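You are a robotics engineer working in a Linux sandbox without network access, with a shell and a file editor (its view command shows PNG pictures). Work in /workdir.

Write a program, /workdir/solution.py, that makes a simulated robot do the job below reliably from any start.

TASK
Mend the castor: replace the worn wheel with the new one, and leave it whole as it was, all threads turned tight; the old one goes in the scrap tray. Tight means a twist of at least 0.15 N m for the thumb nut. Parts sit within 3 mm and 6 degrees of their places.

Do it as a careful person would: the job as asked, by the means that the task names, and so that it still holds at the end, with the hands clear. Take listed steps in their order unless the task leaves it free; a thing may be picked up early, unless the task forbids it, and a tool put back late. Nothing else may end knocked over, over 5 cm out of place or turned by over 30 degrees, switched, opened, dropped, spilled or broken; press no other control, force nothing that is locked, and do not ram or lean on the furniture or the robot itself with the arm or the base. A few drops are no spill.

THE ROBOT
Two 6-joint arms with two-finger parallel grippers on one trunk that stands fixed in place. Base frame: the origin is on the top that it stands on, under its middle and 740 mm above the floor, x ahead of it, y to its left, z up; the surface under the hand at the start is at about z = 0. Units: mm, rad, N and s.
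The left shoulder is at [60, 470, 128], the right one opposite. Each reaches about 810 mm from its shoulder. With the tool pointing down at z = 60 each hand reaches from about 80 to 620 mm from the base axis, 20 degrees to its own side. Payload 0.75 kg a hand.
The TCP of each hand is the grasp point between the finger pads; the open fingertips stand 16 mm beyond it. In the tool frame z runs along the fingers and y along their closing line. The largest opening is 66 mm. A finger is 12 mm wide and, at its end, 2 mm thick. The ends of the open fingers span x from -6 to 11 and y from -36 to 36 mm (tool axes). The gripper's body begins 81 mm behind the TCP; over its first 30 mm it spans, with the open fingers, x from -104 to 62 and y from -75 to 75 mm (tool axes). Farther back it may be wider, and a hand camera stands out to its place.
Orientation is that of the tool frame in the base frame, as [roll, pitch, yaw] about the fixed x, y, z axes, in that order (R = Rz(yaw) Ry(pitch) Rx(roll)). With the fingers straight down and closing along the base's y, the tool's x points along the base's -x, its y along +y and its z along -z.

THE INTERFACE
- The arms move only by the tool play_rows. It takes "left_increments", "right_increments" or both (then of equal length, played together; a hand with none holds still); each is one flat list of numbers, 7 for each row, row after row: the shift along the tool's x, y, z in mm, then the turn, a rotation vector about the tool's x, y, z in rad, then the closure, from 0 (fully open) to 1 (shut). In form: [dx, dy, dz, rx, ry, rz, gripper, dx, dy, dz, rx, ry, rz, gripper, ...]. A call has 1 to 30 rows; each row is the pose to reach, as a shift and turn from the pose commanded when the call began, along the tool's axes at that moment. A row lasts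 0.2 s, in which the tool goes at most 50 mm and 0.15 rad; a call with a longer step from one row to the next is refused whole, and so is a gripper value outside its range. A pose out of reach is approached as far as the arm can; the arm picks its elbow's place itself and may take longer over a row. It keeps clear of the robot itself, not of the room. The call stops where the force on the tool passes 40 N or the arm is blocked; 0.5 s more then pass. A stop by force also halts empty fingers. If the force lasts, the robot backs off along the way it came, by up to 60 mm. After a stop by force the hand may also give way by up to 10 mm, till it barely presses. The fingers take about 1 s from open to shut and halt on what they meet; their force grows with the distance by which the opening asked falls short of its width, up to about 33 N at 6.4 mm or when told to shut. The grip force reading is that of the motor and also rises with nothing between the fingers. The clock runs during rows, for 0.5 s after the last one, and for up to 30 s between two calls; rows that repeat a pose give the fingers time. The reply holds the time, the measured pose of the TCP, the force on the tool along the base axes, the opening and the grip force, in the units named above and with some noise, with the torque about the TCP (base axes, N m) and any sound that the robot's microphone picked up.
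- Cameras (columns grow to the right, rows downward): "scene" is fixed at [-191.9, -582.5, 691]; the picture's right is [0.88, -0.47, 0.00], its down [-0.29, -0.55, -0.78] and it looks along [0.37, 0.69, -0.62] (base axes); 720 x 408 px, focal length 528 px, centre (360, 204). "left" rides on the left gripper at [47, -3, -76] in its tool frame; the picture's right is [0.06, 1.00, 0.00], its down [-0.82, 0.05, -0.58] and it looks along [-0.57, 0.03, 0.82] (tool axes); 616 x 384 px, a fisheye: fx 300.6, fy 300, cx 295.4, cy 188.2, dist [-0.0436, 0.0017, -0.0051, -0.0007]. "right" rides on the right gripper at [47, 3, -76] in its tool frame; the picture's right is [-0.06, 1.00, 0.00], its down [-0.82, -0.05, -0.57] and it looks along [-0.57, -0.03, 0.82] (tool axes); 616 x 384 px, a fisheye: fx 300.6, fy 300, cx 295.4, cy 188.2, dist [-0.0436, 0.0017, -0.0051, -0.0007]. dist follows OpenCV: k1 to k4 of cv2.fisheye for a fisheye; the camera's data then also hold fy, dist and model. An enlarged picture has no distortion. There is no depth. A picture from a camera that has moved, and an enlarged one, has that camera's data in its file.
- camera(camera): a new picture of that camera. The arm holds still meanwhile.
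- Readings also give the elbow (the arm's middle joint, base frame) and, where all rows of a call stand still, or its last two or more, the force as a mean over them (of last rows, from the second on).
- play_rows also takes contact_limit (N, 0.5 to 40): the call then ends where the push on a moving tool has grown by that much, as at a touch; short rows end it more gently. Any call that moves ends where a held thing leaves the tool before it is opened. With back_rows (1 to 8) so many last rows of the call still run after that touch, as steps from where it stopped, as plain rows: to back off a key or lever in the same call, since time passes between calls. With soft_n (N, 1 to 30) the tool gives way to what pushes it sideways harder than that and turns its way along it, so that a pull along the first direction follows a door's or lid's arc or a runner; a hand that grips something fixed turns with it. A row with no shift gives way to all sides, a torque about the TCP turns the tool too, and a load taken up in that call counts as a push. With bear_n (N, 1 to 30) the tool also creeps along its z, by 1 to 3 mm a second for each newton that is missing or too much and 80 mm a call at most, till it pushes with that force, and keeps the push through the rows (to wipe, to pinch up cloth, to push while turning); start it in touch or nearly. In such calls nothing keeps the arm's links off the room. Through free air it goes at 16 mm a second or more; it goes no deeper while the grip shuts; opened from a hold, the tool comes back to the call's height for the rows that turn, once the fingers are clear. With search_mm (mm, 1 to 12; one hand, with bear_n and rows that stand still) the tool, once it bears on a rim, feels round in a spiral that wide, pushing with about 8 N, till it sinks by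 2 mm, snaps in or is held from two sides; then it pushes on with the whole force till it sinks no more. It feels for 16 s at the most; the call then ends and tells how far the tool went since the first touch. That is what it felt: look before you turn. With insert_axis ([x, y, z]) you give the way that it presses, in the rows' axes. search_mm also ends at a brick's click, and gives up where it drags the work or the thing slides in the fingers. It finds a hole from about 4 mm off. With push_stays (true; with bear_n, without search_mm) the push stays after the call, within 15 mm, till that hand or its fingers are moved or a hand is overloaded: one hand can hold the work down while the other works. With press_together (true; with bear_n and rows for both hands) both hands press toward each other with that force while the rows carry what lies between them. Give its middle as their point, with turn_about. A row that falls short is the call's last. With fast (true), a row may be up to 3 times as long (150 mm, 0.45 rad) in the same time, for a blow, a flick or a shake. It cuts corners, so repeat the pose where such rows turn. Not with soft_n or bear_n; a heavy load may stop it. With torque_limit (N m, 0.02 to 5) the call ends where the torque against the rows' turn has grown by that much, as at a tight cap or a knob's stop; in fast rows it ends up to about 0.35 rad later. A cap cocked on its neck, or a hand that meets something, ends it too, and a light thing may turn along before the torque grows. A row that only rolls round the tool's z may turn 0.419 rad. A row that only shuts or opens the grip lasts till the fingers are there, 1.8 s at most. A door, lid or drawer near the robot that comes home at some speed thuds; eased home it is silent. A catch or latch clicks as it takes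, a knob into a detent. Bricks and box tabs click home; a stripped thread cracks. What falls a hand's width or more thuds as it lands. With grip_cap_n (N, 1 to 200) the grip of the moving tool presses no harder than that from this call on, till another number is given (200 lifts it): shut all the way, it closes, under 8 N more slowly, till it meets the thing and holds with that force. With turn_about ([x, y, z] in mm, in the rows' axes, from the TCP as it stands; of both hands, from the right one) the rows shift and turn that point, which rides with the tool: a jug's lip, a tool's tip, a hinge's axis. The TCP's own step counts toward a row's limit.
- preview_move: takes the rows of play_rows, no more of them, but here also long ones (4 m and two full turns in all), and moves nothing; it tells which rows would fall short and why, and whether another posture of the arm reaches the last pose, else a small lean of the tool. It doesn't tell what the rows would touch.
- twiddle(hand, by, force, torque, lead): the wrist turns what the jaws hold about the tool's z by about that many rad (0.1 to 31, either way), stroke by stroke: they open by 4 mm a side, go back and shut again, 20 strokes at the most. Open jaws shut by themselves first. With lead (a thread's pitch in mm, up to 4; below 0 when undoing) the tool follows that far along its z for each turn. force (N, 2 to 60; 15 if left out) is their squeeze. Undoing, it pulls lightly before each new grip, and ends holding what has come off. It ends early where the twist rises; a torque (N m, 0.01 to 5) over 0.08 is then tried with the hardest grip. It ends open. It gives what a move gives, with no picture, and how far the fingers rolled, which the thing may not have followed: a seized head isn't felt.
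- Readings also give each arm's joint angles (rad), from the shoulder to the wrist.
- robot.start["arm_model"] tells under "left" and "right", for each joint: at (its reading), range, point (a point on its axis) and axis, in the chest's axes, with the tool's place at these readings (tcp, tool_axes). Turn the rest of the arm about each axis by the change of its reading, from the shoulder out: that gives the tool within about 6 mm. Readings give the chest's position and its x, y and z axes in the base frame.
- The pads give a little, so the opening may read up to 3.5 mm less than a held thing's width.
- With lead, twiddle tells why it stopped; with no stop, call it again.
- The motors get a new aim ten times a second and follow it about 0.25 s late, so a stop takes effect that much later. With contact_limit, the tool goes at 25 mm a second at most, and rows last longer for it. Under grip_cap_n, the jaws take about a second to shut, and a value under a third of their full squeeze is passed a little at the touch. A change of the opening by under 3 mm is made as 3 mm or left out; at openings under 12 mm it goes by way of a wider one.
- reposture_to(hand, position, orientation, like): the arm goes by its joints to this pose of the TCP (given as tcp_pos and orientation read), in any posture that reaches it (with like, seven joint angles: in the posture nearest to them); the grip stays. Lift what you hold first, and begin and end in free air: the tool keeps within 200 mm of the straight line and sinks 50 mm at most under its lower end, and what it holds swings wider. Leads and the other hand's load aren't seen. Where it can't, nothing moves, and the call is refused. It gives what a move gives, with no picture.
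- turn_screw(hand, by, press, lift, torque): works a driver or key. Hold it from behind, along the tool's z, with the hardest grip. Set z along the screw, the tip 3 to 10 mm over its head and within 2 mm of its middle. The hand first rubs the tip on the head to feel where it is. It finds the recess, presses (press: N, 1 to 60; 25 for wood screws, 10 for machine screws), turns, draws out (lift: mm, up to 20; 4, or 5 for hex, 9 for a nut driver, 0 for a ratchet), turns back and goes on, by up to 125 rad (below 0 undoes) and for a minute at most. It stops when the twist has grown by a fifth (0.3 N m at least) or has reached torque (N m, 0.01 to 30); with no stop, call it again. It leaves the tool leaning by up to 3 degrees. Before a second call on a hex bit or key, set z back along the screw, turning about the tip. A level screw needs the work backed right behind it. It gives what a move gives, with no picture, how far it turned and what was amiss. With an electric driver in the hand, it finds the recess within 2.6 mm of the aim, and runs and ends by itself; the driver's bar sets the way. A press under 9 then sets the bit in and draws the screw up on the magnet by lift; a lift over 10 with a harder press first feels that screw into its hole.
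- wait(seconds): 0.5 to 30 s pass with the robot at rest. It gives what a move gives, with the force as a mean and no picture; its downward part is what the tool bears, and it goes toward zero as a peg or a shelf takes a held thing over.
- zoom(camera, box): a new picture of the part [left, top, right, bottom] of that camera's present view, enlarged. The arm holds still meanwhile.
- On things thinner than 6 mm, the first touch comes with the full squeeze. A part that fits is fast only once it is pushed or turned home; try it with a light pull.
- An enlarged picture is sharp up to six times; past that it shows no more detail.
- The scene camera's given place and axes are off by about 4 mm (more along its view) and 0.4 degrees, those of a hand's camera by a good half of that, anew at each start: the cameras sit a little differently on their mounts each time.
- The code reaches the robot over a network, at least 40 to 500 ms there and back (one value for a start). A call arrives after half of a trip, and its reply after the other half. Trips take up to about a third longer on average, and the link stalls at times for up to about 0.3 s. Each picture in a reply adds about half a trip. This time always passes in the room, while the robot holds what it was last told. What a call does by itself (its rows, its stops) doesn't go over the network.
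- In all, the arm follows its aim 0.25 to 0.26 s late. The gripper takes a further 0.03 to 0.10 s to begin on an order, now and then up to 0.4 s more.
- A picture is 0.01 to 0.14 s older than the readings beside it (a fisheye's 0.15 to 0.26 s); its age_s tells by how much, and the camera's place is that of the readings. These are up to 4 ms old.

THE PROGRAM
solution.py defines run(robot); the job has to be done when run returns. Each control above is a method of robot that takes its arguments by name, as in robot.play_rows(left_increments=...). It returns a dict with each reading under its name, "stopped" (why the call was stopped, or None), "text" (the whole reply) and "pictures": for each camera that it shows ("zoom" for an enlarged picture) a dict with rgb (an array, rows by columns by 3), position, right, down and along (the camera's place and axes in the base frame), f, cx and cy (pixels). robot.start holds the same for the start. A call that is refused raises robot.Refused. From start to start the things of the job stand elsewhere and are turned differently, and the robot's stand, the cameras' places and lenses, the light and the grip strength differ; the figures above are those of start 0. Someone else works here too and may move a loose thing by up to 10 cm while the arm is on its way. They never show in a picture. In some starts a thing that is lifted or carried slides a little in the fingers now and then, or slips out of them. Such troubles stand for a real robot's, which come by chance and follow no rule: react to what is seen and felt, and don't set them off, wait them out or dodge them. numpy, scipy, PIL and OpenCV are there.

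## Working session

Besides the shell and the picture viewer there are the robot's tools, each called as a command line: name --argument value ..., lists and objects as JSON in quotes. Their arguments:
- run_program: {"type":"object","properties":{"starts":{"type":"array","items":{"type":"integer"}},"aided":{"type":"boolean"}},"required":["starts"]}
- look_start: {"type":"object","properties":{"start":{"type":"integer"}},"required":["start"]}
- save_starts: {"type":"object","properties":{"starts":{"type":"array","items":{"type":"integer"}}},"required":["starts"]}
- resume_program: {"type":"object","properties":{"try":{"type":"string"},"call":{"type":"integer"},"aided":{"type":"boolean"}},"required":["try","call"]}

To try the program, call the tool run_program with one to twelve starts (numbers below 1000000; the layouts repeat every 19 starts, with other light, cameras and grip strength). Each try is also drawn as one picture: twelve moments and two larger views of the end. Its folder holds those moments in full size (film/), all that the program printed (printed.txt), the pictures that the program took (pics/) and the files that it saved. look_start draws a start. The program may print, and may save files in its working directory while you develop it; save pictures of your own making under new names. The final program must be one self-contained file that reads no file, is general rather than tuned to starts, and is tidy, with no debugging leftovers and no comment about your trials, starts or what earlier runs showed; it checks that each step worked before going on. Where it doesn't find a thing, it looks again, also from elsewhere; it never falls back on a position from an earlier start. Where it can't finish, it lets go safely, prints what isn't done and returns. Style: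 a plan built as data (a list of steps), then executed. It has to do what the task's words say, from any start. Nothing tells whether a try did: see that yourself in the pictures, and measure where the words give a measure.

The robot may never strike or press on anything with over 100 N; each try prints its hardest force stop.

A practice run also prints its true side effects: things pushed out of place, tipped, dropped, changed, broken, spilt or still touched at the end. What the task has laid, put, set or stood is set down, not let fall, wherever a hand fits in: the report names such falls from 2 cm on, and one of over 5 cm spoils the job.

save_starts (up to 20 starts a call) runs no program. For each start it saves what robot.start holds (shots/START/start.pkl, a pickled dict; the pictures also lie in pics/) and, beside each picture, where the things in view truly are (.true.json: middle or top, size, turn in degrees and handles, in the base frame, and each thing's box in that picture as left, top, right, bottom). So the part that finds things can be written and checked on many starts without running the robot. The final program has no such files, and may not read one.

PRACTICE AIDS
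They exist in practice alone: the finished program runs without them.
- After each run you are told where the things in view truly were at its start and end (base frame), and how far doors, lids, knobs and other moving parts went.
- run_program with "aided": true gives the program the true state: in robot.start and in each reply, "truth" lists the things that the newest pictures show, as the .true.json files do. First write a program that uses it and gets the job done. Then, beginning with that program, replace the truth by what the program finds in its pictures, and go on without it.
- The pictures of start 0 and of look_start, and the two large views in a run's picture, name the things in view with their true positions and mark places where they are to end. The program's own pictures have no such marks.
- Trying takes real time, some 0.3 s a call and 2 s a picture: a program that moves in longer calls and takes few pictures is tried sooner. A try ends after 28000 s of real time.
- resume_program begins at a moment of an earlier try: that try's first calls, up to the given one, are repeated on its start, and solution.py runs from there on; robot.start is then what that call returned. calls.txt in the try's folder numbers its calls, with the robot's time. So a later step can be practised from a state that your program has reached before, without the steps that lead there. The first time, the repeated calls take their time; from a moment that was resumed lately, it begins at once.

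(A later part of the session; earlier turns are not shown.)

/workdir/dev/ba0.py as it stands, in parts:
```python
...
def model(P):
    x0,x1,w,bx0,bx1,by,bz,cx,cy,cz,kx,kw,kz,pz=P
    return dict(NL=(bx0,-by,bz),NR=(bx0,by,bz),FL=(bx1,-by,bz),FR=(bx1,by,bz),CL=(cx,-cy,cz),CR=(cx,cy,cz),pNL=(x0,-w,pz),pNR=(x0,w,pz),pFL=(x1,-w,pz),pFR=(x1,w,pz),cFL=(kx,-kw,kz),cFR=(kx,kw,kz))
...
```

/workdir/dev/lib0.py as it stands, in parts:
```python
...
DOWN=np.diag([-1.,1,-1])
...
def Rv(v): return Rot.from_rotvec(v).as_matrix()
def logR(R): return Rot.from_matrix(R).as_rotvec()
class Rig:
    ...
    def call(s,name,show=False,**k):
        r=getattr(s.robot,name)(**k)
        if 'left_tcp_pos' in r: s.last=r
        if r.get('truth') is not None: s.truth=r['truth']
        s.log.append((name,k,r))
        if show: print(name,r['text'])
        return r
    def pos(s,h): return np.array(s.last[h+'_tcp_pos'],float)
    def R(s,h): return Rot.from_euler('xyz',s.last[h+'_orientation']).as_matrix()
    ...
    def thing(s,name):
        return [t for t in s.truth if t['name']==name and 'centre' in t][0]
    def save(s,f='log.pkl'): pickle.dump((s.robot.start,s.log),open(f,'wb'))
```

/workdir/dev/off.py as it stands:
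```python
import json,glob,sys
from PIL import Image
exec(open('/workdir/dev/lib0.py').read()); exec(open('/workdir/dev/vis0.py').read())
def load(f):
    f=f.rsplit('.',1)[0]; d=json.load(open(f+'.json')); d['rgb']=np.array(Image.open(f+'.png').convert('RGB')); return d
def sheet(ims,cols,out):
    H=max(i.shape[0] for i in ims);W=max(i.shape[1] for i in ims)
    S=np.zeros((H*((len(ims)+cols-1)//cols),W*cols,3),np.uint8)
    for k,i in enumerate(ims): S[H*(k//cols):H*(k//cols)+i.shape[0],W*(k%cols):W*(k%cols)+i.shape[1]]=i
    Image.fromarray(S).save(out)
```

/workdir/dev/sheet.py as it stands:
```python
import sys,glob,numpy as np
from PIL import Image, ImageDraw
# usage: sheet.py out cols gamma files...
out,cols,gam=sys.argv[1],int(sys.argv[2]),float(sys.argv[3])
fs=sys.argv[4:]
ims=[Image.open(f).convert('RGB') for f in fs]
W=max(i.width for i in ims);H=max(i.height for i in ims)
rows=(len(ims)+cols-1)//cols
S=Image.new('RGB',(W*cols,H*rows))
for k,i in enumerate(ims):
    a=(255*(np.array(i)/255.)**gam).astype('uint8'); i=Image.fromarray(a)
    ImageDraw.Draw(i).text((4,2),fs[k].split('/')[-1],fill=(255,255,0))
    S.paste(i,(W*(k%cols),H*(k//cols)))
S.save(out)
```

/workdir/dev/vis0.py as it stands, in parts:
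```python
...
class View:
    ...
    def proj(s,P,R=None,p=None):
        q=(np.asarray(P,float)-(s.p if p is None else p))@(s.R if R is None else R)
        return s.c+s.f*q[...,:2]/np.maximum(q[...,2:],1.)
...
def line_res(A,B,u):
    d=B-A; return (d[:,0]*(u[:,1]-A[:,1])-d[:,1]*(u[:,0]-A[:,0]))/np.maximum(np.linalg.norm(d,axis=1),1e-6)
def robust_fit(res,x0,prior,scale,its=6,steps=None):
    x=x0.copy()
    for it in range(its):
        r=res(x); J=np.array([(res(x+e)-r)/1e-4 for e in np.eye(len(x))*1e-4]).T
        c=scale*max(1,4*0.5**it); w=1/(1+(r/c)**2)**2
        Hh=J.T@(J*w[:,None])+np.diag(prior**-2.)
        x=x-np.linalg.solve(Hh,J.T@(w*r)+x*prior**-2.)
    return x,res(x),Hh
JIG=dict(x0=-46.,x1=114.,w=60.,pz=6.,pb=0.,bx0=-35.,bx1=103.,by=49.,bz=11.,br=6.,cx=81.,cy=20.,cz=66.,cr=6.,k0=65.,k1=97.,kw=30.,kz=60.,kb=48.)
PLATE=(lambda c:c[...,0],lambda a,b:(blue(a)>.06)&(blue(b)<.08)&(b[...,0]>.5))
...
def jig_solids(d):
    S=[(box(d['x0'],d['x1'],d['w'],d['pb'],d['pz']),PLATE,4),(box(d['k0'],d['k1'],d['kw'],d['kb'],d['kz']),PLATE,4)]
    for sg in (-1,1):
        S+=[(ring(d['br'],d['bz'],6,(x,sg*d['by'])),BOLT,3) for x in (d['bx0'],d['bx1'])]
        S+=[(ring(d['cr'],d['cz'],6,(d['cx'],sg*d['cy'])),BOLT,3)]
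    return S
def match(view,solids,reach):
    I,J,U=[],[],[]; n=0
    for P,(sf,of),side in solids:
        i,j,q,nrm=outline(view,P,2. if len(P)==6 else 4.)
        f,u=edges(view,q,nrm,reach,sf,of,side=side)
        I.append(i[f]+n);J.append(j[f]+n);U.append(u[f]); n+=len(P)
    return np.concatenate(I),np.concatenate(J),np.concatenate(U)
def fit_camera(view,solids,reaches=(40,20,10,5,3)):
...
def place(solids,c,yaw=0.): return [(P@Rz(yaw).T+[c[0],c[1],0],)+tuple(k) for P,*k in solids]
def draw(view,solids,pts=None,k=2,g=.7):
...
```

View /workdir/v/a.png

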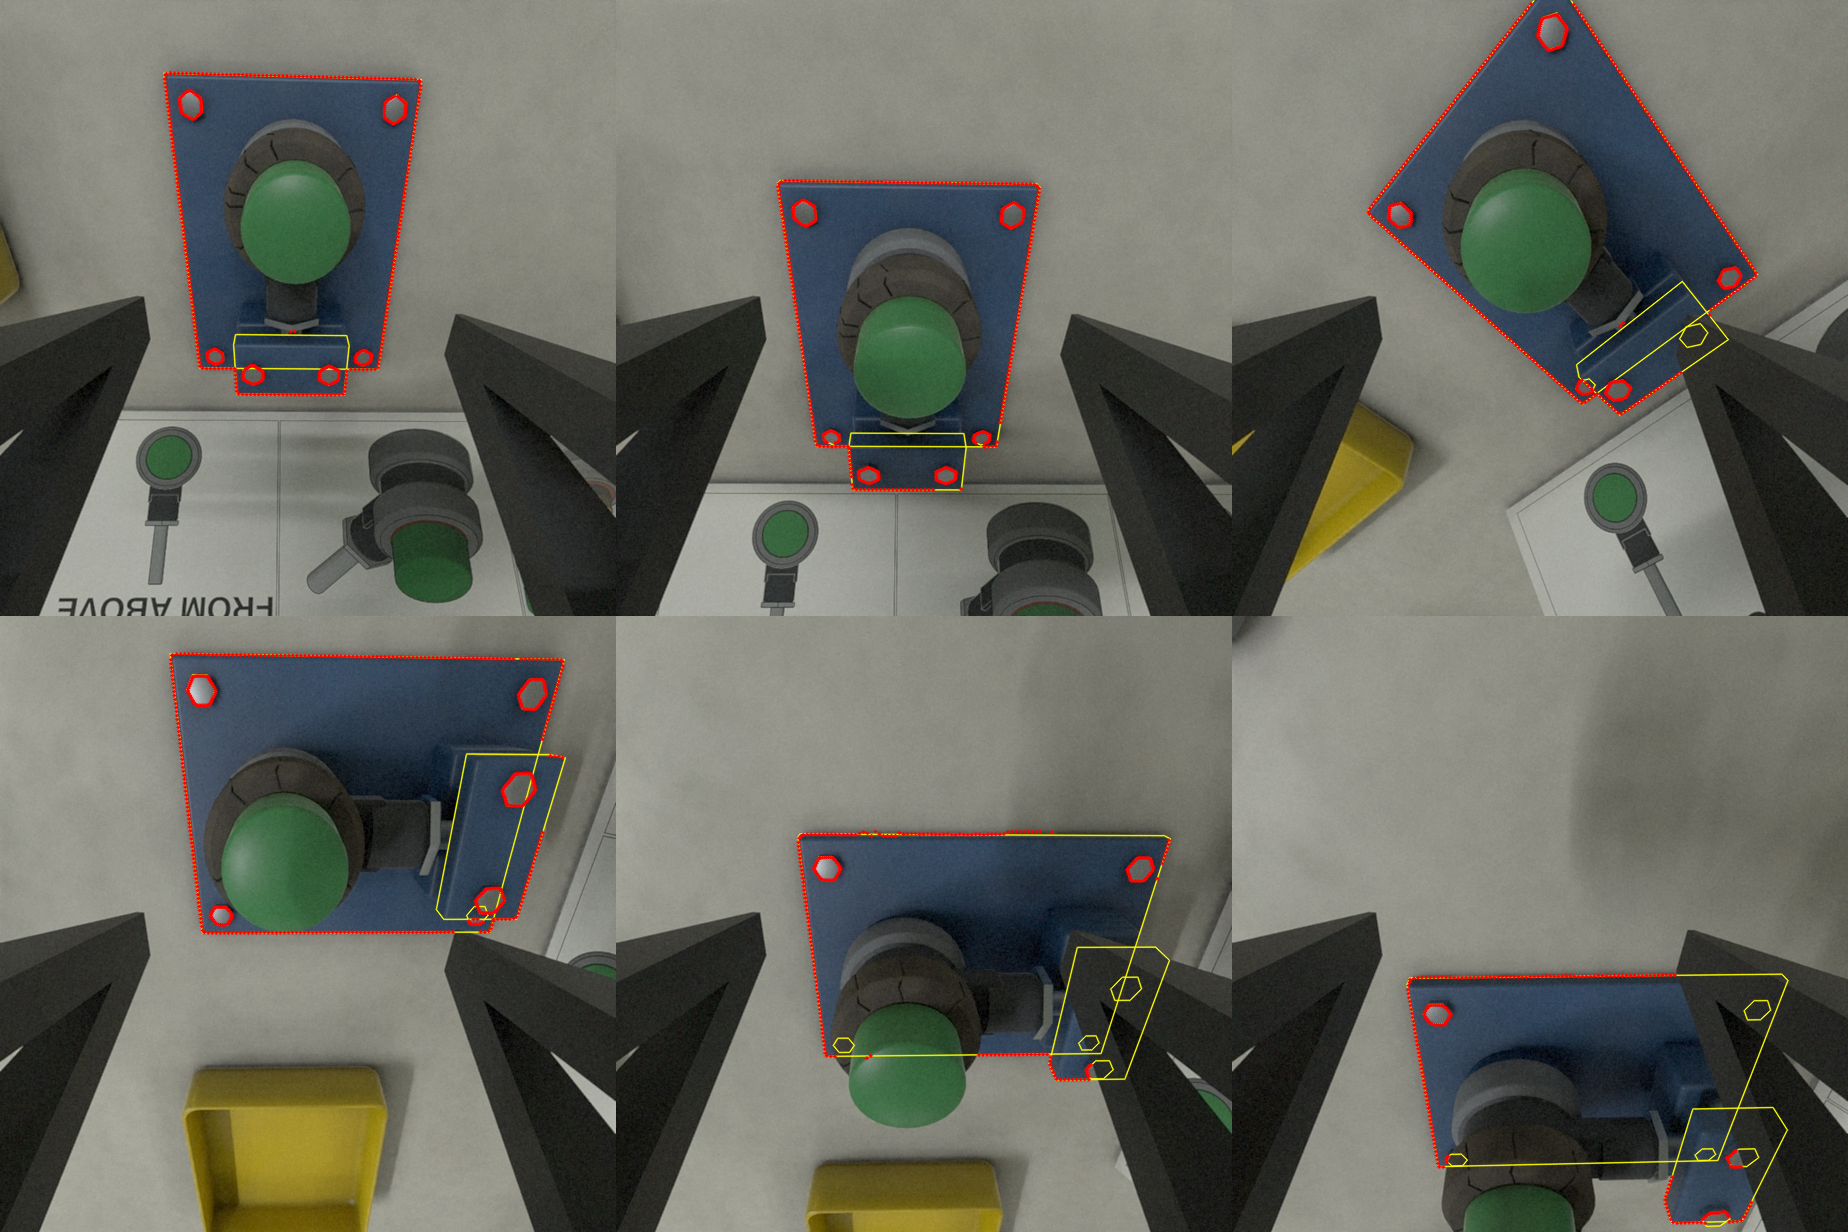

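```bash
cd /workdir; cat > dev/cal2.py <<'E'
exec(open('/workdir/dev/off.py').read())
from scipy.optimize import least_squares
def pin(p,f=520.,cx=308,cy=300,W=616,H=400):
    u,v=np.meshgrid((np.arange(W)-cx)/f,(np.arange(H)-cy)/f); r=np.hypot(u,v)+1e-9; t=np.arctan(r); k=p['dist']
    d=t*(1+k[0]*t**2+k[1]*t**4+k[2]*t**6+k[3]*t**8)/r
    rgb=cv2.remap(p['rgb'],(p['f']*u*d+p['cx']).astype('f4'),(p['fy']*v*d+p['cy']).astype('f4'),cv2.INTER_CUBIC)
    return dict(p,rgb=rgb,f=f,cx=cx,cy=cy)
V=[]
for s in range(int(sys.argv[1]) if len(sys.argv)>1 else 19):
    d=pickle.load(open(f'shots/{s}/start.pkl','rb'))
    for h in ('left','right'):
        v=View(pin(d['pictures'][h])); R=Rot.from_euler('xyz',d[h+'_orientation']).as_matrix()
        v.p=R.T@(v.p-d[h+'_tcp_pos']); v.R=R.T@v.R; v.R0,v.p0=v.R.copy(),v.p.copy(); V.append(v)
print(V[0].p,V[0].R,V[1].p)
F=dict(xa=-6.,xb=6.,z=16.,t=2.,xa2=-9.,xb2=10.,t2=9.,i2=0.)
FING=(lambda c:c.mean(-1),lambda a,b:(a.mean(-1)<.55)&(b.mean(-1)>a.mean(-1)+.25))
def fing(d,w=33.):
    return [(np.array([(x,sg*(w+y),d['z']) for x in (d['xa'],d['xb']) for y in (0,d['t'])]+[(x,sg*(w+y),-4) for x in (d['xa2'],d['xb2']) for y in (d['i2'],d['t2'])]),FING,4) for sg in (-1,1)]
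d=dict(F)
for rnd in range(4):
    M=[];ims=[]
    for v in V:
        S=fing(d)
        for reach in ((25,12,6) if rnd<2 else (4,3)):
            i,j,u=match(v,S,reach); P=np.concatenate([s[0] for s in S])
            ok=~((P[i,2]<0)&(P[j,2]<0)); i,j,u=i[ok],j[ok],u[ok]
            def res(x):
                uv=v.proj(P,v.R0,v.p0+x); return line_res(uv[i],uv[j],u)
            x,r,H=robust_fit(res,v.p-v.p0,np.ones(3)*3,max(.7,reach/6)); v.p=v.p0+x
        M.append((i,j,u)); ims.append(draw(v,S,u,1))
    keys=[k for k in d if k!='i2']
    def res(x):
        dd=dict(d,**dict(zip(keys,x))); P=np.concatenate([s[0] for s in fing(dd)]); out=[]
        for n,(v,(i,j,u)) in enumerate(zip(V,M)):
            e=x[len(keys)+3*n:][:3]; uv=v.proj(P,v.R0,v.p0+e); rr=line_res(uv[i],uv[j],u); out+=[np.sign(rr)*np.sqrt(np.log1p(rr**2)),e/2]
        out.append([(dd[k]-F[k])*.1 for k in keys])
        return np.concatenate(out)
    r=least_squares(res,np.r_[[d[k] for k in keys],np.concatenate([v.p-v.p0 for v in V])],x_scale='jac',max_nfev=12)
    d.update(zip(keys,r.x.round(2).tolist())); print(d,np.median(abs(r.fun)))
    E=r.x[len(keys):].reshape(-1,3)
    for v,e in zip(V,E): v.p=v.p0+e
print(E.mean(0),E.std(0)); print(E.T)
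sheet(ims[:6],3,'v/a.png')
E
python3 dev/cal2.py
```

```text
[ 47.52  -2.54 -76.01] [[ 0.06 -0.82 -0.57]
 [ 1.    0.05  0.04]
 [-0.   -0.57  0.82]] [ 46.85   3.62 -75.73]
{'xa': -2.24, 'xb': 7.68, 'z': 16.34, 't': 2.04, 'xa2': -5.69, 'xb2': 11.78, 't2': 10.71, 'i2': 0.0} 0.29811048990030353
{'xa': -2.18, 'xb': 7.74, 'z': 16.76, 't': 1.75, 'xa2': -5.71, 'xb2': 11.65, 't2': 11.59, 'i2': 0.0} 0.2835402476847344
{'xa': -2.17, 'xb': 7.75, 'z': 16.78, 't': 1.7, 'xa2': -5.71, 'xb2': 11.69, 't2': 11.43, 'i2': 0.0} 0.2801450782465482
{'xa': -2.17, 'xb': 7.75, 'z': 16.77, 't': 1.7, 'xa2': -5.71, 'xb2': 11.69, 't2': 11.44, 'i2': 0.0} 0.2827731277010873
[-0.01  0.13 -0.  ] [1.79 1.26 2.58]
[[ 0.24 -1.64  1.06  3.51 -0.85 -1.65  0.56 -1.06 -3.08 -1.67 -1.67  0.29 -0.88  2.94  2.37  0.44 -1.72 -4.09  0.6   2.38  2.67 -2.77 -1.08  1.19
  -0.76 -2.35 -0.8  -2.01 -0.82  1.13  0.86  1.81  1.    0.3   1.16  2.17  0.06  1.75]
 [-2.67 -0.18 -1.53  1.    0.18 -0.79  0.52 -1.76  0.89 -0.67 -2.23 -1.61  0.51  1.32  0.81 -0.26  0.15  1.39  0.95  1.97 -0.02  0.71  0.76  1.51
  -0.19 -1.38 -0.96  1.84 -0.98 -0.22  0.85  1.16 -0.77  2.51  2.   -1.56  1.56  0.3 ]
 [-9.61  1.29  2.6   1.2   2.16  1.37 -4.71  1.26 -0.45 -0.18  3.04 -2.63  0.08  2.8  -2.   -2.15  1.71  0.24 -2.55 -0.77  0.77  1.51 -0.96 -1.71
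   1.37 -0.73  2.15  2.18  3.01  1.42  3.3   1.66 -2.98 -1.29 -4.31  1.59  1.   -0.75]]
```

View /workdir/v/a.png

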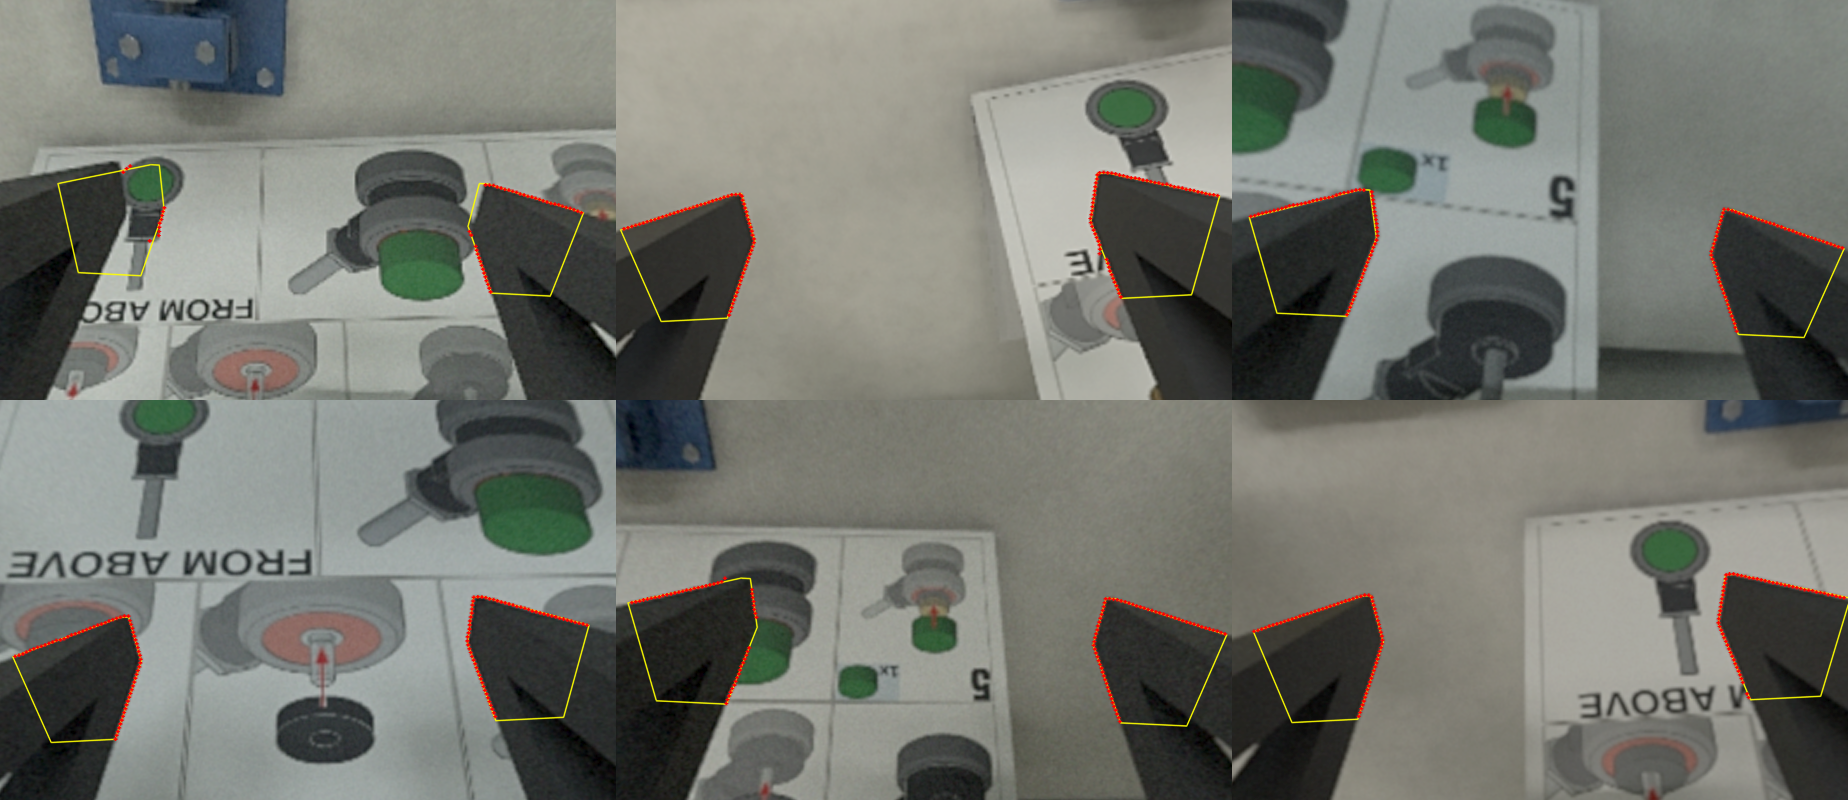

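```bash
cd /workdir; cat > dev/kin0.py <<'E'
class Kin:
    def __init__(s,model,chest):
        k=[0,1,3,4,5,6]; s.k=k
        s.q0=np.array(model['at'])[k]; s.pt=np.array(model['point'])[k]+chest; ax=np.array(model['axis'])[k]
        s.ax=ax/np.linalg.norm(ax,axis=1)[:,None]; s.tcp=np.array(model['tcp'])+chest
        U,_,Vt=np.linalg.svd(np.array(model['tool_axes']).T); s.R=U@Vt
    def fk(s,q):
        R=np.eye(3); t=np.zeros(3); A=[];P=[]
        for a,p,d in zip(s.ax,s.pt,q-s.q0):
            A.append(R@a); P.append(R@p+t); Q=Rv(a*d); t=t+R@(p-Q@p); R=R@Q
        tcp=R@s.tcp+t; A=np.array(A)
        return tcp,R@s.R,np.vstack([np.cross(A,tcp-np.array(P)).T,A.T])
    def ik(s,p,R,q):
        q=np.array(q,float)
        for _ in range(30):
            p1,R1,J=s.fk(q); e=np.r_[p-p1,logR(R@R1.T)]
            if np.linalg.norm(e[:3])<1e-3 and np.linalg.norm(e[3:])<1e-5: break
            dq=np.linalg.solve(J,e); q+=dq*min(1,.4/np.abs(dq).max())
        return q
E
cat > dev/e4.py <<'E'
def run(robot):
    g=Rig(robot); h='right'; K=Kin(robot.start['arm_model'][h],np.array(robot.start['chest position']))
    cp,cR=g.pos(h),g.R(h); q=np.array(g.last[h+'_joint angles'])[K.k]; qc=K.ik(cp,cR,q); data=[]
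    def to(qs,hold=0):
        nonlocal cp,cR,qc
        rows=[]
        for qq in list(qs)+[qs[-1]]*hold:
            p,R,_=K.fk(qq); rows+=[float(x) for x in (*(cR.T@(p-cp)),*logR(cR.T@R),0)]
        r=g.call('play_rows',**{h+'_increments':rows}); cp,cR,qc=p,R,qs[-1]
        qm=K.ik(g.pos(h),g.R(h),qc); J=K.fk(qm)[2]
        tau=J.T@np.r_[np.array(r[h+'_wrist_force'])/1000,r[h+'_moment']]
        data.append((qc.copy(),qm,tau,r['time_s'])); return qm
    qt=K.ik([240,-60,150],DOWN,qc)
    to([qc+(qt-qc)*t for t in np.linspace(0,1,11)[1:]])
    for s in [1]*8+[-1]*16+[1]*8:
        to([qc+s*np.array([1,1,-1,3,3,3])*.003])
    rng=np.random.default_rng(0)
    for i in range(20):
        to([qt+rng.normal(size=6)*.012])
    for i in range(10):
        q1=qt+rng.normal(size=6)*.012
        to([q1+np.array([1,1,-1,2,2,2])*a*.012 for a in (1,-1,.8,-.8,.6,-.6,.4,-.4,.2,-.2,0)])
    for i in range(4):
        g.call('wait',seconds=1.); data.append((qc.copy(),K.ik(g.pos(h),g.R(h),qc),np.zeros(6),g.last['time_s']))
    pickle.dump(data,open('data.pkl','wb'))
E
cat dev/lib0.py dev/kin0.py dev/e4.py > solution.py
```

```text
(no output)
```

run_program --starts '[3,15]' --aided true

```text
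start 3: the program ran to its end; ended at 87 s after 67 calls; force stops 0; side effects: none; picture: runs/008_start3/film.png
truly, at the start (base frame, mm): new wheel middle [212.0, 132.0, 11.0], turned -49.0 degrees; hub cap middle [240.0, -20.0, 87.0], turned -90.0 degrees; worn wheel middle [240.0, -20.0, 63.0], turned -90.0 degrees; scrap tray top [240.0, -260.0, 4.0], turned -90.0 degrees; leaflet middle [497.0, 86.0, 133.0], turned -77.0 degrees; scrap tray middle [240.0, -260.0, 20.0], turned -90.0 degrees
truly, at the end (base frame, mm): new wheel middle [212.0, 132.0, 11.0], turned -49.0 degrees; hub cap middle [240.0, -20.0, 87.0], turned -90.0 degrees; worn wheel middle [240.0, -20.0, 63.0], turned -90.0 degrees; scrap tray top [240.0, -260.0, 4.0], turned -90.0 degrees; leaflet middle [497.0, 86.0, 133.0], turned -77.0 degrees; scrap tray middle [240.0, -260.0, 20.0], turned -90.0 degrees

start 15: the program ran to its end; ended at 92 s after 67 calls; force stops 0; side effects: none; picture: runs/008_start15/film.png
truly, at the start (base frame, mm): new wheel middle [364.0, 126.0, 11.0], turned 132.0 degrees; hub cap middle [240.0, -20.0, 87.0], turned -90.0 degrees; worn wheel middle [240.0, -20.0, 63.0], turned -90.0 degrees; scrap tray top [240.0, -260.0, 4.0], turned -90.0 degrees; scrap tray middle [240.0, -260.0, 20.0], turned -90.0 degrees; leaflet middle [551.0, -58.0, 133.0], turned -94.0 degrees
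truly, at the end (base frame, mm): new wheel middle [364.0, 126.0, 11.0], turned 132.0 degrees; hub cap middle [240.0, -20.0, 87.0], turned -90.0 degrees; worn wheel middle [240.0, -20.0, 63.0], turned -90.0 degrees; scrap tray top [240.0, -260.0, 4.0], turned -90.0 degrees; scrap tray middle [240.0, -260.0, 20.0], turned -90.0 degrees; leaflet middle [551.0, -58.0, 133.0], turned -94.0 degrees
```

```bash
cd /workdir; python3 -c "import matplotlib; print(matplotlib.__version__)"; cat > dev/plot.py <<'E'
import numpy as np, cv2
def plot(series,W=900,H=160,title=''):
    im=np.full((H,W,3),255,np.uint8); lo=min(np.min(s) for s in series); hi=max(np.max(s) for s in series)
    cols=[(200,0,0),(0,0,220),(0,150,0),(0,0,0)]
    for s,c in zip(series,cols):
        pts=np.c_[np.linspace(50,W-5,len(s)),H-8-(np.array(s)-lo)/(hi-lo+1e-9)*(H-16)].astype(np.int32)
        cv2.polylines(im,[pts],False,c,1,cv2.LINE_AA)
        if len(s)<150:
            for p in pts: cv2.circle(im,tuple(p.tolist()),2,c,-1)
    cv2.putText(im,'%.1f'%hi,(0,14),0,.4,(0,0,0)); cv2.putText(im,'%.1f'%lo,(0,H-4),0,.4,(0,0,0)); cv2.putText(im,title,(0,H//2),0,.4,(0,0,0)); im[-1]=0
    return im
E
python3 - <<'E'
import pickle,numpy as np,sys
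sys.path.insert(0,'dev'); from plot import plot
from PIL import Image
cols=[]
for s in (3,15):
    D=pickle.load(open(f'runs/008_start{s}/data.pkl','rb')); qc=np.array([d[0] for d in D])*1000; qm=np.array([d[1] for d in D])*1000; tau=np.array([d[2] for d in D])
    cols.append(np.vstack([plot([qc[:,j]-qc[0,j],qm[:,j]-qc[0,j]],title='q%d'%j) for j in range(6)]))
    for j in range(6):
        A=np.c_[(qc-qm)[:-4,j]/1000,np.ones(len(qc)-4)]; k=np.linalg.lstsq(A,tau[:-4,j],rcond=None)[0]; print(s,j,k.round(2),np.std(A@k-tau[:-4,j]).round(3),np.std(tau[:,j]).round(3))
Image.fromarray(np.hstack(cols)).save('v/a.png')
E
```

```text
3 0 [-40.93  -0.07] 0.172 0.192
3 1 [-6.13  0.11] 0.448 0.44
3 2 [-2.2341e+02 -1.1000e-01] 0.894 1.394
3 3 [-12.1    0.05] 0.1 0.105
3 4 [ 6.243e+01 -6.000e-02] 0.91 0.922
3 5 [-2.52 -0.  ] 0.024 0.024
15 0 [-26.76  -0.03] 0.187 0.188
15 1 [7.39 0.18] 0.551 0.539
15 2 [-2.2336e+02 -1.0000e-02] 1.133 1.737
15 3 [-18.68   0.1 ] 0.101 0.115
15 4 [51.61 -0.08] 1.121 1.11
15 5 [-2.72 -0.01] 0.024 0.025Traceback (most recent call last):
  File "<string>", line 1, in <module>
    import matplotlib; print(matplotlib.__version__)
    ^^^^^^^^^^^^^^^^^
ModuleNotFoundError: No module named 'matplotlib'
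```

View /workdir/v/a.png

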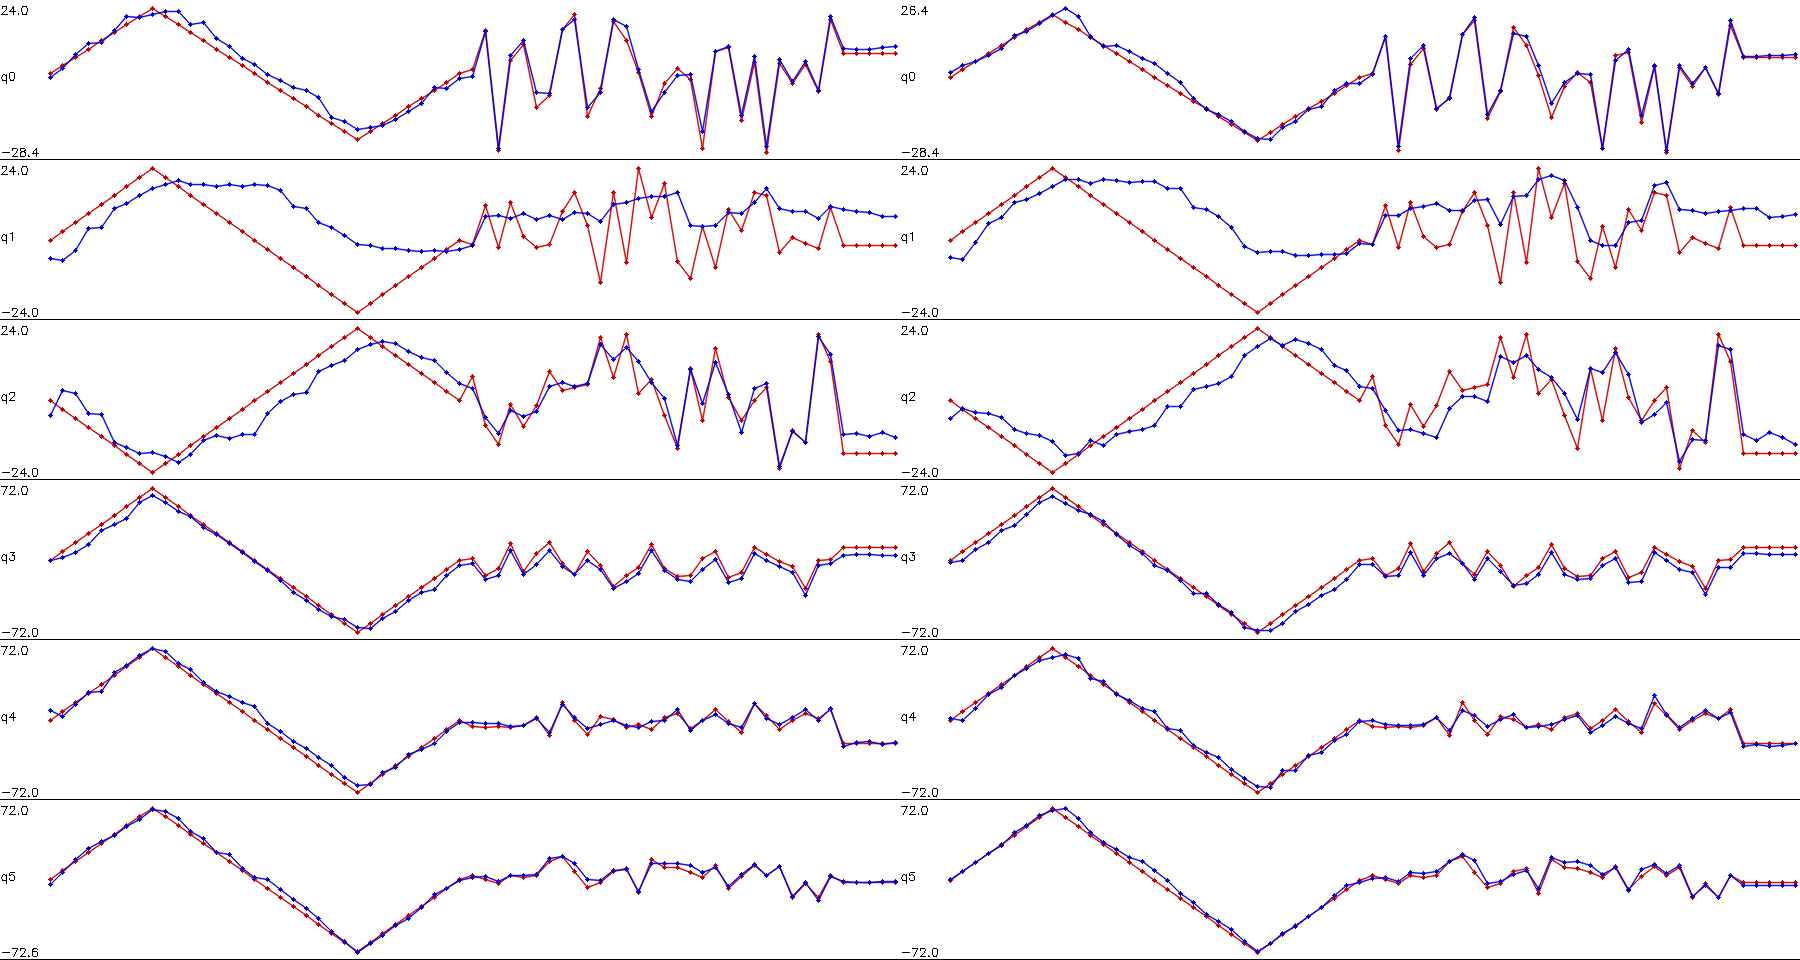

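```bash
cd /workdir; python3 - <<'E'
s=open('dev/vis0.py').read()
a=s.index('JIG=dict('); b=s.index('\n',a)
s=s[:a]+"JIG=dict(x0=-45.8,x1=113.6,w=59.75,pz=5.3,pb=0.,bx0=-34.15,bx1=101.9,by=48.,bz=10.15,br=5.73,cx=80.9,cy=20.,cz=64.1,cr=5.8,k0=65.4,k1=96.3,kw=29.6,kz=59.7,kb=48.7)"+s[b:]
s+='''
FING=(lambda c:c.mean(-1),lambda a,b:(a.mean(-1)<.55)&(b.mean(-1)>a.mean(-1)+.25))
def fingers(w=66.):
    return [(np.array([(x,sg*(w/2+y),16.5) for x in (-2.2,7.7) for y in (0,1.7)]+[(x,sg*(w/2+y),-4) for x in (-5.7,11.7) for y in (0,11.4)]),FING,4) for sg in (-1,1)]
'''
open('dev/vis0.py','w').write(s)
E
cat > dev/hand0.py <<'E'
SLACK=np.array([.0015,.012,.004,.002,.002,.002])
BOX=[150,0,450,300]
class Hand:
    def __init__(s,g,h):
        s.g,s.h=g,h; s.K=Kin(MODEL[h],np.array([0,0,128.]))
        s.Q=np.eye(3); s.d=np.zeros(3); s.mount=np.zeros(3); s.slack=np.zeros(6); s.grip=0.
    def q(s): return s.K.ik(s.g.pos(s.h),s.g.R(s.h),np.array(s.g.last[s.h+'_joint angles'])[s.K.k])
    @property
    def p(s): return s.g.pos(s.h)+s.d
    @property
    def R(s): return s.Q@s.g.R(s.h)
    def state(s,tag=''):
        r=s.g.last;h=s.h
        print(tag,'#%d t%.0f'%(len(s.g.log),r['time_s']),s.p.round(1),np.degrees(logR(s.R@DOWN.T)).round(1),'F',r[h+'_wrist_force'],'M',r[h+'_moment'],'w',r[h+'_gripper_width'],r[h+'_grip_force'],r['stopped'] or '',[l for l in r['text'].split('\n') if not l.startswith(('left_','right_','time_s','chest','left joints','right joints'))] or '')
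    def move(s,p,R=None,step=30.,turn=.1,hold=0,grip=None,**k):
        if grip is not None: s.grip=grip
        p0,R0=s.p,s.R; p=np.array(p,float); w=np.zeros(3) if R is None else logR(R@R0.T)
        n=int(min(30-hold,max(1,np.ceil(np.linalg.norm(p-p0)/step),np.ceil(np.linalg.norm(w)/turn))))
        q0=s.q(); cp,cR,_=s.K.fk(q0+s.slack); q=q0; sl=s.slack.copy(); rows=[]; qa=q0.copy()
        for i in range(1,n+1):
            q=s.K.ik(p0+(p-p0)*i/n-s.d,s.Q.T@Rv(w*i/n)@R0,q)
            big=abs(q-qa)>.0006; sl=np.where(big,np.sign(q-qa)*SLACK,sl); qa=np.where(big,q,qa)
            pp,RR,_=s.K.fk(q+sl); rows.append([*(cR.T@(pp-cp)),*logR(cR.T@RR),s.grip])
        rows+=rows[-1:]*hold
        r=s.g.call('play_rows',**{s.h+'_increments':[float(x) for x in np.ravel(rows)]},**k)
        s.slack=np.clip(q+sl-s.q(),-SLACK,SLACK)
        return r
    def settle(s,p,R,tol=.5,n=4,**k):
        for i in range(n):
            e=np.array(p)-s.p
            if np.hypot(*e[:2])<tol and abs(e[2])<2*tol and np.linalg.norm(logR(R@s.R.T))<.01: break
            s.move(p,R,**k)
        return i
    def rows(s,rows,**k):
        return s.g.call('play_rows',**{s.h+'_increments':[float(x) for x in np.ravel(rows)]},**k)
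    def jaws(s,grip,n=1,**k):
        s.grip=grip; return s.rows([[0,0,0,0,0,0,grip]]*n,**k)
    def view(s,box=BOX):
        v=View(s.g.call('zoom',camera=s.h,box=box)['pictures']['zoom']); R=s.g.R(s.h); p=s.g.pos(s.h)
        v.Rt=R.T@v.R; v.pt=R.T@(v.p-p)+s.mount
        v.R=s.R@v.Rt; v.p=s.p+s.R@v.pt; v.R0,v.p0=v.R.copy(),v.p.copy()
        return v
    def calibrate(s):
        v=s.view(); v.R,p0=v.Rt,v.pt; v.p=p0; S=fingers(); P=np.concatenate([x[0] for x in S])
        for reach in (25,12,6,3):
            i,j,u=match(v,S,reach); ok=~((P[i,2]<0)&(P[j,2]<0)); i,j,u=i[ok],j[ok],u[ok]
            def res(x):
                uv=v.proj(P,v.R,p0+x); return line_res(uv[i],uv[j],u)
            x,r,H=robust_fit(res,v.p-p0,np.ones(3)*3,max(.7,reach/6)); v.p=p0+x
        s.mount=s.mount+x; print('mount',s.mount,len(r),np.median(abs(r)))
    def see_jig(s,c,reaches=(12,6,3)):
        v=s.view(); i,j,u,r=fit_camera(v,place(jig_solids(JIG),c),reaches)
        Rt=v.R@v.Rt.T; s.Q=Rt@s.g.R(s.h).T; s.d=v.p-Rt@v.pt-s.g.pos(s.h)
        print('   jig n',len(r),'res %.2f'%np.median(abs(r)),'Q',np.degrees(logR(s.Q)),'d',s.d)
        return v
def show(g,*names):
    for t in g.truth:
        if 'centre' in t and t['name'] not in ('leaflet','scrap tray'): print('      ',t['name'],t['centre'],t['size'],t['yaw'],t['tilt'],t['foot_top_z'])
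def keep(g,*hands):
    pickle.dump((MODEL,[(h.h,h.Q,h.d,h.mount,h.slack,h.grip) for h in hands]),open('state.pkl','wb'))
E
cat > dev/e5.py <<'E'
def run(robot):
    global MODEL; MODEL=robot.start['arm_model']
    g=Rig(robot); c=np.array(g.thing('hub cap')['centre']); c[2]=0
    L,H=Hand(g,'left'),Hand(g,'right')
    L.move([250,350,260],DOWN)
    H.move([300,-330,260],DOWN); H.calibrate()
    H.move(c+[0,0,200],DOWN); H.see_jig(c,(40,20,10,5,3))
    off=np.array([2.7,0,0])
    for z in (140,96):
        n=H.settle(c+off+[0,0,z],DOWN,step=15); H.state('z%d it%d'%(z,n)); H.see_jig(c)
    H.jaws(1,2); H.state('shut'); H.see_jig(c)
    p=H.p
    for dz in (5,10,15,20,30,50):
        H.move(p+[0,0,dz],DOWN,step=3); H.state('pull%d'%dz); show(g)
    H.see_jig(c); show(g)
    spot=c+[-20,-130,0]
    H.move([*spot[:2],150],DOWN)
    H.move([*spot[:2],35],DOWN,step=20); H.state()
    H.move([*spot[:2],10],DOWN,step=3,contact_limit=5); H.state('down')
    H.view(); show(g)
    H.jaws(0,2); H.move([*spot[:2],150],DOWN); H.view(); show(g)
    for p in ([0,0,140],[-40,0,120],[0,0,110]):
        H.settle(c+p,DOWN); H.see_jig(c); show(g)
    H.view([240,60,360,200]); g.call('camera',camera='scene'); show(g)
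    keep(g,L,H)
E
cat dev/lib0.py dev/kin0.py dev/vis0.py dev/hand0.py dev/e5.py > solution.py
```

```text
(no output)
```

run_program --starts '[3]' --aided true

```text
start 3: the program ran to its end; ended at 50 s after 46 calls; force stops 0; side effects: none; picture: runs/009_start3/film.png
truly, at the start (base frame, mm): new wheel middle [212.0, 132.0, 11.0], turned -49.0 degrees; hub cap middle [240.0, -20.0, 87.0], turned -90.0 degrees; worn wheel middle [240.0, -20.0, 63.0], turned -90.0 degrees; scrap tray top [240.0, -260.0, 4.0], turned -90.0 degrees; leaflet middle [497.0, 86.0, 133.0], turned -77.0 degrees; scrap tray middle [240.0, -260.0, 20.0], turned -90.0 degrees
truly, at the end (base frame, mm): new wheel middle [212.0, 132.0, 11.0], turned -49.0 degrees; spacer middle [240.0, -20.0, 78.0], turned -90.0 degrees; thumb nut middle [240.0, -20.0, 88.0], turned -90.0 degrees; hub cap middle [217.0, -149.0, 13.0], turned -90.0 degrees; worn wheel middle [240.0, -20.0, 63.0], turned -90.0 degrees; scrap tray top [240.0, -280.0, 4.0], turned -89.0 degrees; leaflet middle [497.0, 86.0, 133.0], turned -77.0 degrees; scrap tray middle [240.0, -280.0, 20.0], turned -89.0 degrees
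right hand): the force on the tool changed by as much as was asked; the commanded pose now lies on the row's line, as far along as the tool got ["stopped in row 10 (right hand): the force on the tool changed by as much as was asked; the commanded pose now lies on the row's line, as far along as the tool got"]
       new wheel [212.0, 132.0, 11.0] [58.0, 57.0, 22.0] -49.0 0 [0.0, 22.0]
       hub cap [218.0, -149.0, 13.0] [40.0, 38.0, 25.0] -90.0 0 [0.0, 25.0]
       worn wheel [240.0, -20.0, 63.0] [58.0, 57.0, 22.0] -90.0 0 [52.0, 74.0]
       new wheel [212.0, 132.0, 11.0] [58.0, 57.0, 22.0] -49.0 0 [0.0, 22.0]
       hub cap [217.0, -149.0, 13.0] [40.0, 38.0, 25.0] -90.0 0 [0.0, 25.0]
       worn wheel [240.0, -20.0, 63.0] [58.0, 57.0, 22.0] -90.0 0 [52.0, 74.0]
   jig n 547 res 0.11 Q [1.14 0.98 3.42] d [-4.52  2.58 -1.77]
       new wheel [212.0, 132.0, 11.0] [58.0, 57.0, 22.0] -49.0 0 [0.0, 22.0]
       spacer [240.0, -20.0, 78.0] [31.0, 29.0, 8.0] -90.0 0 [74.0, 82.0]
       thumb nut [240.0, -20.0, 88.0] [26.0, 25.0, 11.0] -90.0 0 [82.0, 93.0]
       hub cap [217.0, -149.0, 13.0] [40.0, 38.0, 25.0] -90.0 0 [0.0, 25.0]
       worn wheel [240.0, -20.0, 63.0] [58.0, 57.0, 22.0] -90.0 0 [52.0, 74.0]
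   jig n 438 res 0.09 Q [1.07 1.06 3.28] d [-4.54  2.61 -1.41]
       new wheel [212.0, 132.0, 11.0] [58.0, 57.0, 22.0] -49.0 0 [0.0, 22.0]
       spacer [240.0, -20.0, 78.0] [31.0, 29.0, 8.0] -90.0 0 [74.0, 82.0]
       thumb nut [240.0, -20.0, 88.0] [26.0, 25.0, 11.0] -90.0 0 [82.0, 93.0]
       hub cap [217.0, -149.0, 13.0] [40.0, 38.0, 25.0] -90.0 0 [0.0, 25.0]
       worn wheel [240.0, -20.0, 63.0] [58.0, 57.0, 22.0] -90.0 0 [52.0, 74.0]
   jig n 590 res 0.14 Q [1.12 0.92 3.31] d [-4.15  2.58 -1.69]
       new wheel [212.0, 132.0, 11.0] [58.0, 57.0, 22.0] -49.0 0 [0.0, 22.0]
       spacer [240.0, -20.0, 78.0] [31.0, 29.0, 8.0] -90.0 0 [74.0, 82.0]
       thumb nut [240.0, -20.0, 88.0] [26.0, 25.0, 11.0] -90.0 0 [82.0, 93.0]
       hub cap [217.0, -149.0, 13.0] [40.0, 38.0, 25.0] -90.0 0 [0.0, 25.0]
       worn wheel [240.0, -20.0, 63.0] [58.0, 57.0, 22.0] -90.0 0 [52.0, 74.0]
       new wheel [212.0, 132.0, 11.0] [58.0, 57.0, 22.0] -49.0 0 [0.0, 22.0]
       spacer [240.0, -20.0, 78.0] [31.0, 29.0, 8.0] -90.0 0 [74.0, 82.0]
       thumb nut [240.0, -20.0, 88.0] [26.0, 25.0, 11.0] -90.0 0 [82.0, 93.0]
       hub cap [217.0, -149.0, 13.0] [40.0, 38.0, 25.0] -90.0 0 [0.0, 25.0]
       worn wheel [240.0, -20.0, 63.0] [58.0, 57.0, 22.0] -90.0 0 [52.0, 74.0]
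```

```bash
cd /workdir; grep -v "wheel" runs/009_start3/printed.txt | head -28 | cut -c1-200; python3 dev/sheet.py v/a.png 3 0.7 $(ls runs/009_start3/pics/*_zoom.png | tail -9 | sed -n '1,3p;7,9p')
```

```text
mount [-1.03 -2.26  0.47] 109 0.13626358019944074
   jig n 443 res 0.09 Q [1.21 0.88 3.67] d [-4.72  1.92 -1.92]
z140 it3 #9 t12 [241.6 -20.7 140.8] [ 0.   0.3 -0. ] F [2.9, 7.5, 0.5] M [-0.13, 0.03, -0.03] w 65.9 0.0  
   jig n 543 res 0.10 Q [1.18 0.91 3.46] d [-4.34  2.46 -1.67]
z96 it3 #14 t17 [243.2 -20.5  94.7] [-0.1 -0.   0. ] F [0.2, -0.3, -3.5] M [0.1, -0.12, -0.01] w 65.9 0.0  
   jig n 599 res 0.15 Q [1.14 0.95 3.22] d [-4.03  2.57 -1.6 ]
shut #16 t19 [242.6 -19.5  97.4] [-0.  -0.  -0.3] F [2.1, 4.5, 0.2] M [-0.13, 0.07, -0.01] w 38.9 32.5  ['heard: pop']
   jig n 534 res 0.15 Q [1.12 0.96 3.22] d [-4.15  2.69 -1.62]
pull5 #18 t21 [241.8 -19.7  98.8] [-0.2  0.2  0. ] F [0.1, 1.7, -4.5] M [0.12, -0.1, -0.01] w 38.9 32.9  
       hub cap [239.0, -20.0, 91.0] [40.0, 38.0, 25.0] -90.0 0 [78.0, 103.0]
pull10 #19 t22 [242.5 -18.9 106.4] [-0.3  0.2  0.2] F [1.1, 3.2, -3.9] M [0.22, 0.02, -0.03] w 38.9 33.3  
       hub cap [240.0, -19.0, 98.0] [40.0, 38.0, 25.0] -89.0 0 [86.0, 111.0]
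pull15 #20 t23 [243.  -18.4 114.9] [ 0.3 -0.1  0.1] F [1.9, 2.6, -3.1] M [0.14, -0.07, -0.01] w 38.9 33.2  
       hub cap [241.0, -18.0, 107.0] [40.0, 38.0, 25.0] -89.0 0 [94.0, 120.0]
pull20 #21 t24 [243.1 -18.4 118.8] [0.2 0.  0.1] F [0.8, 2.3, -2.8] M [0.09, -0.03, 0.03] w 38.9 32.9  
       hub cap [241.0, -19.0, 111.0] [40.0, 38.0, 25.0] -89.0 0 [98.0, 124.0]
pull30 #22 t26 [243.5 -19.3 130. ] [ 0.5 -0.5  0.1] F [1.3, 2.7, -3.6] M [0.16, 0.0, 0.02] w 38.9 32.8  
       hub cap [241.0, -19.0, 122.0] [40.0, 38.0, 25.0] -89.0 1 [109.0, 135.0]
pull50 #23 t27 [242.2 -18.8 150. ] [0.2 0.1 0. ] F [0.4, 0.5, -2.9] M [0.13, -0.12, -0.01] w 38.9 33.0  
       hub cap [239.0, -19.0, 142.0] [40.0, 38.0, 25.0] -89.0 0 [129.0, 154.0]
   jig n 397 res 0.10 Q [1.13 0.96 3.45] d [-4.04  2.7  -1.53]
       spacer [240.0, -20.0, 78.0] [31.0, 29.0, 8.0] -90.0 0 [74.0, 82.0]
       thumb nut [240.0, -20.0, 88.0] [26.0, 25.0, 11.0] -90.0 0 [82.0, 93.0]
       hub cap [239.0, -19.0, 142.0] [40.0, 38.0, 25.0] -89.0 0 [129.0, 154.0]
 #26 t32 [ 220.8 -146.9   40.9] [ 0.8 -0.2 -0.1] F [-0.5, 0.0, 2.0] M [-0.1, 0.09, -0.01] w 38.9 32.7  
down #27 t34 [ 219.8 -149.7   21. ] [ 0.4 -0.1 -0.1] F [0.1, 0.2, -0.4] M [0.15, -0.05, -0.01] w 38.9 33.1 stopped in row 10 (right hand): the force on the tool changed by as much as was asked; the co
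       hub cap [218.0, -149.0, 13.0] [40.0, 38.0, 25.0] -90.0 0 [0.0, 25.0]
       hub cap [217.0, -149.0, 13.0] [40.0, 38.0, 25.0] -90.0 0 [0.0, 25.0]
```

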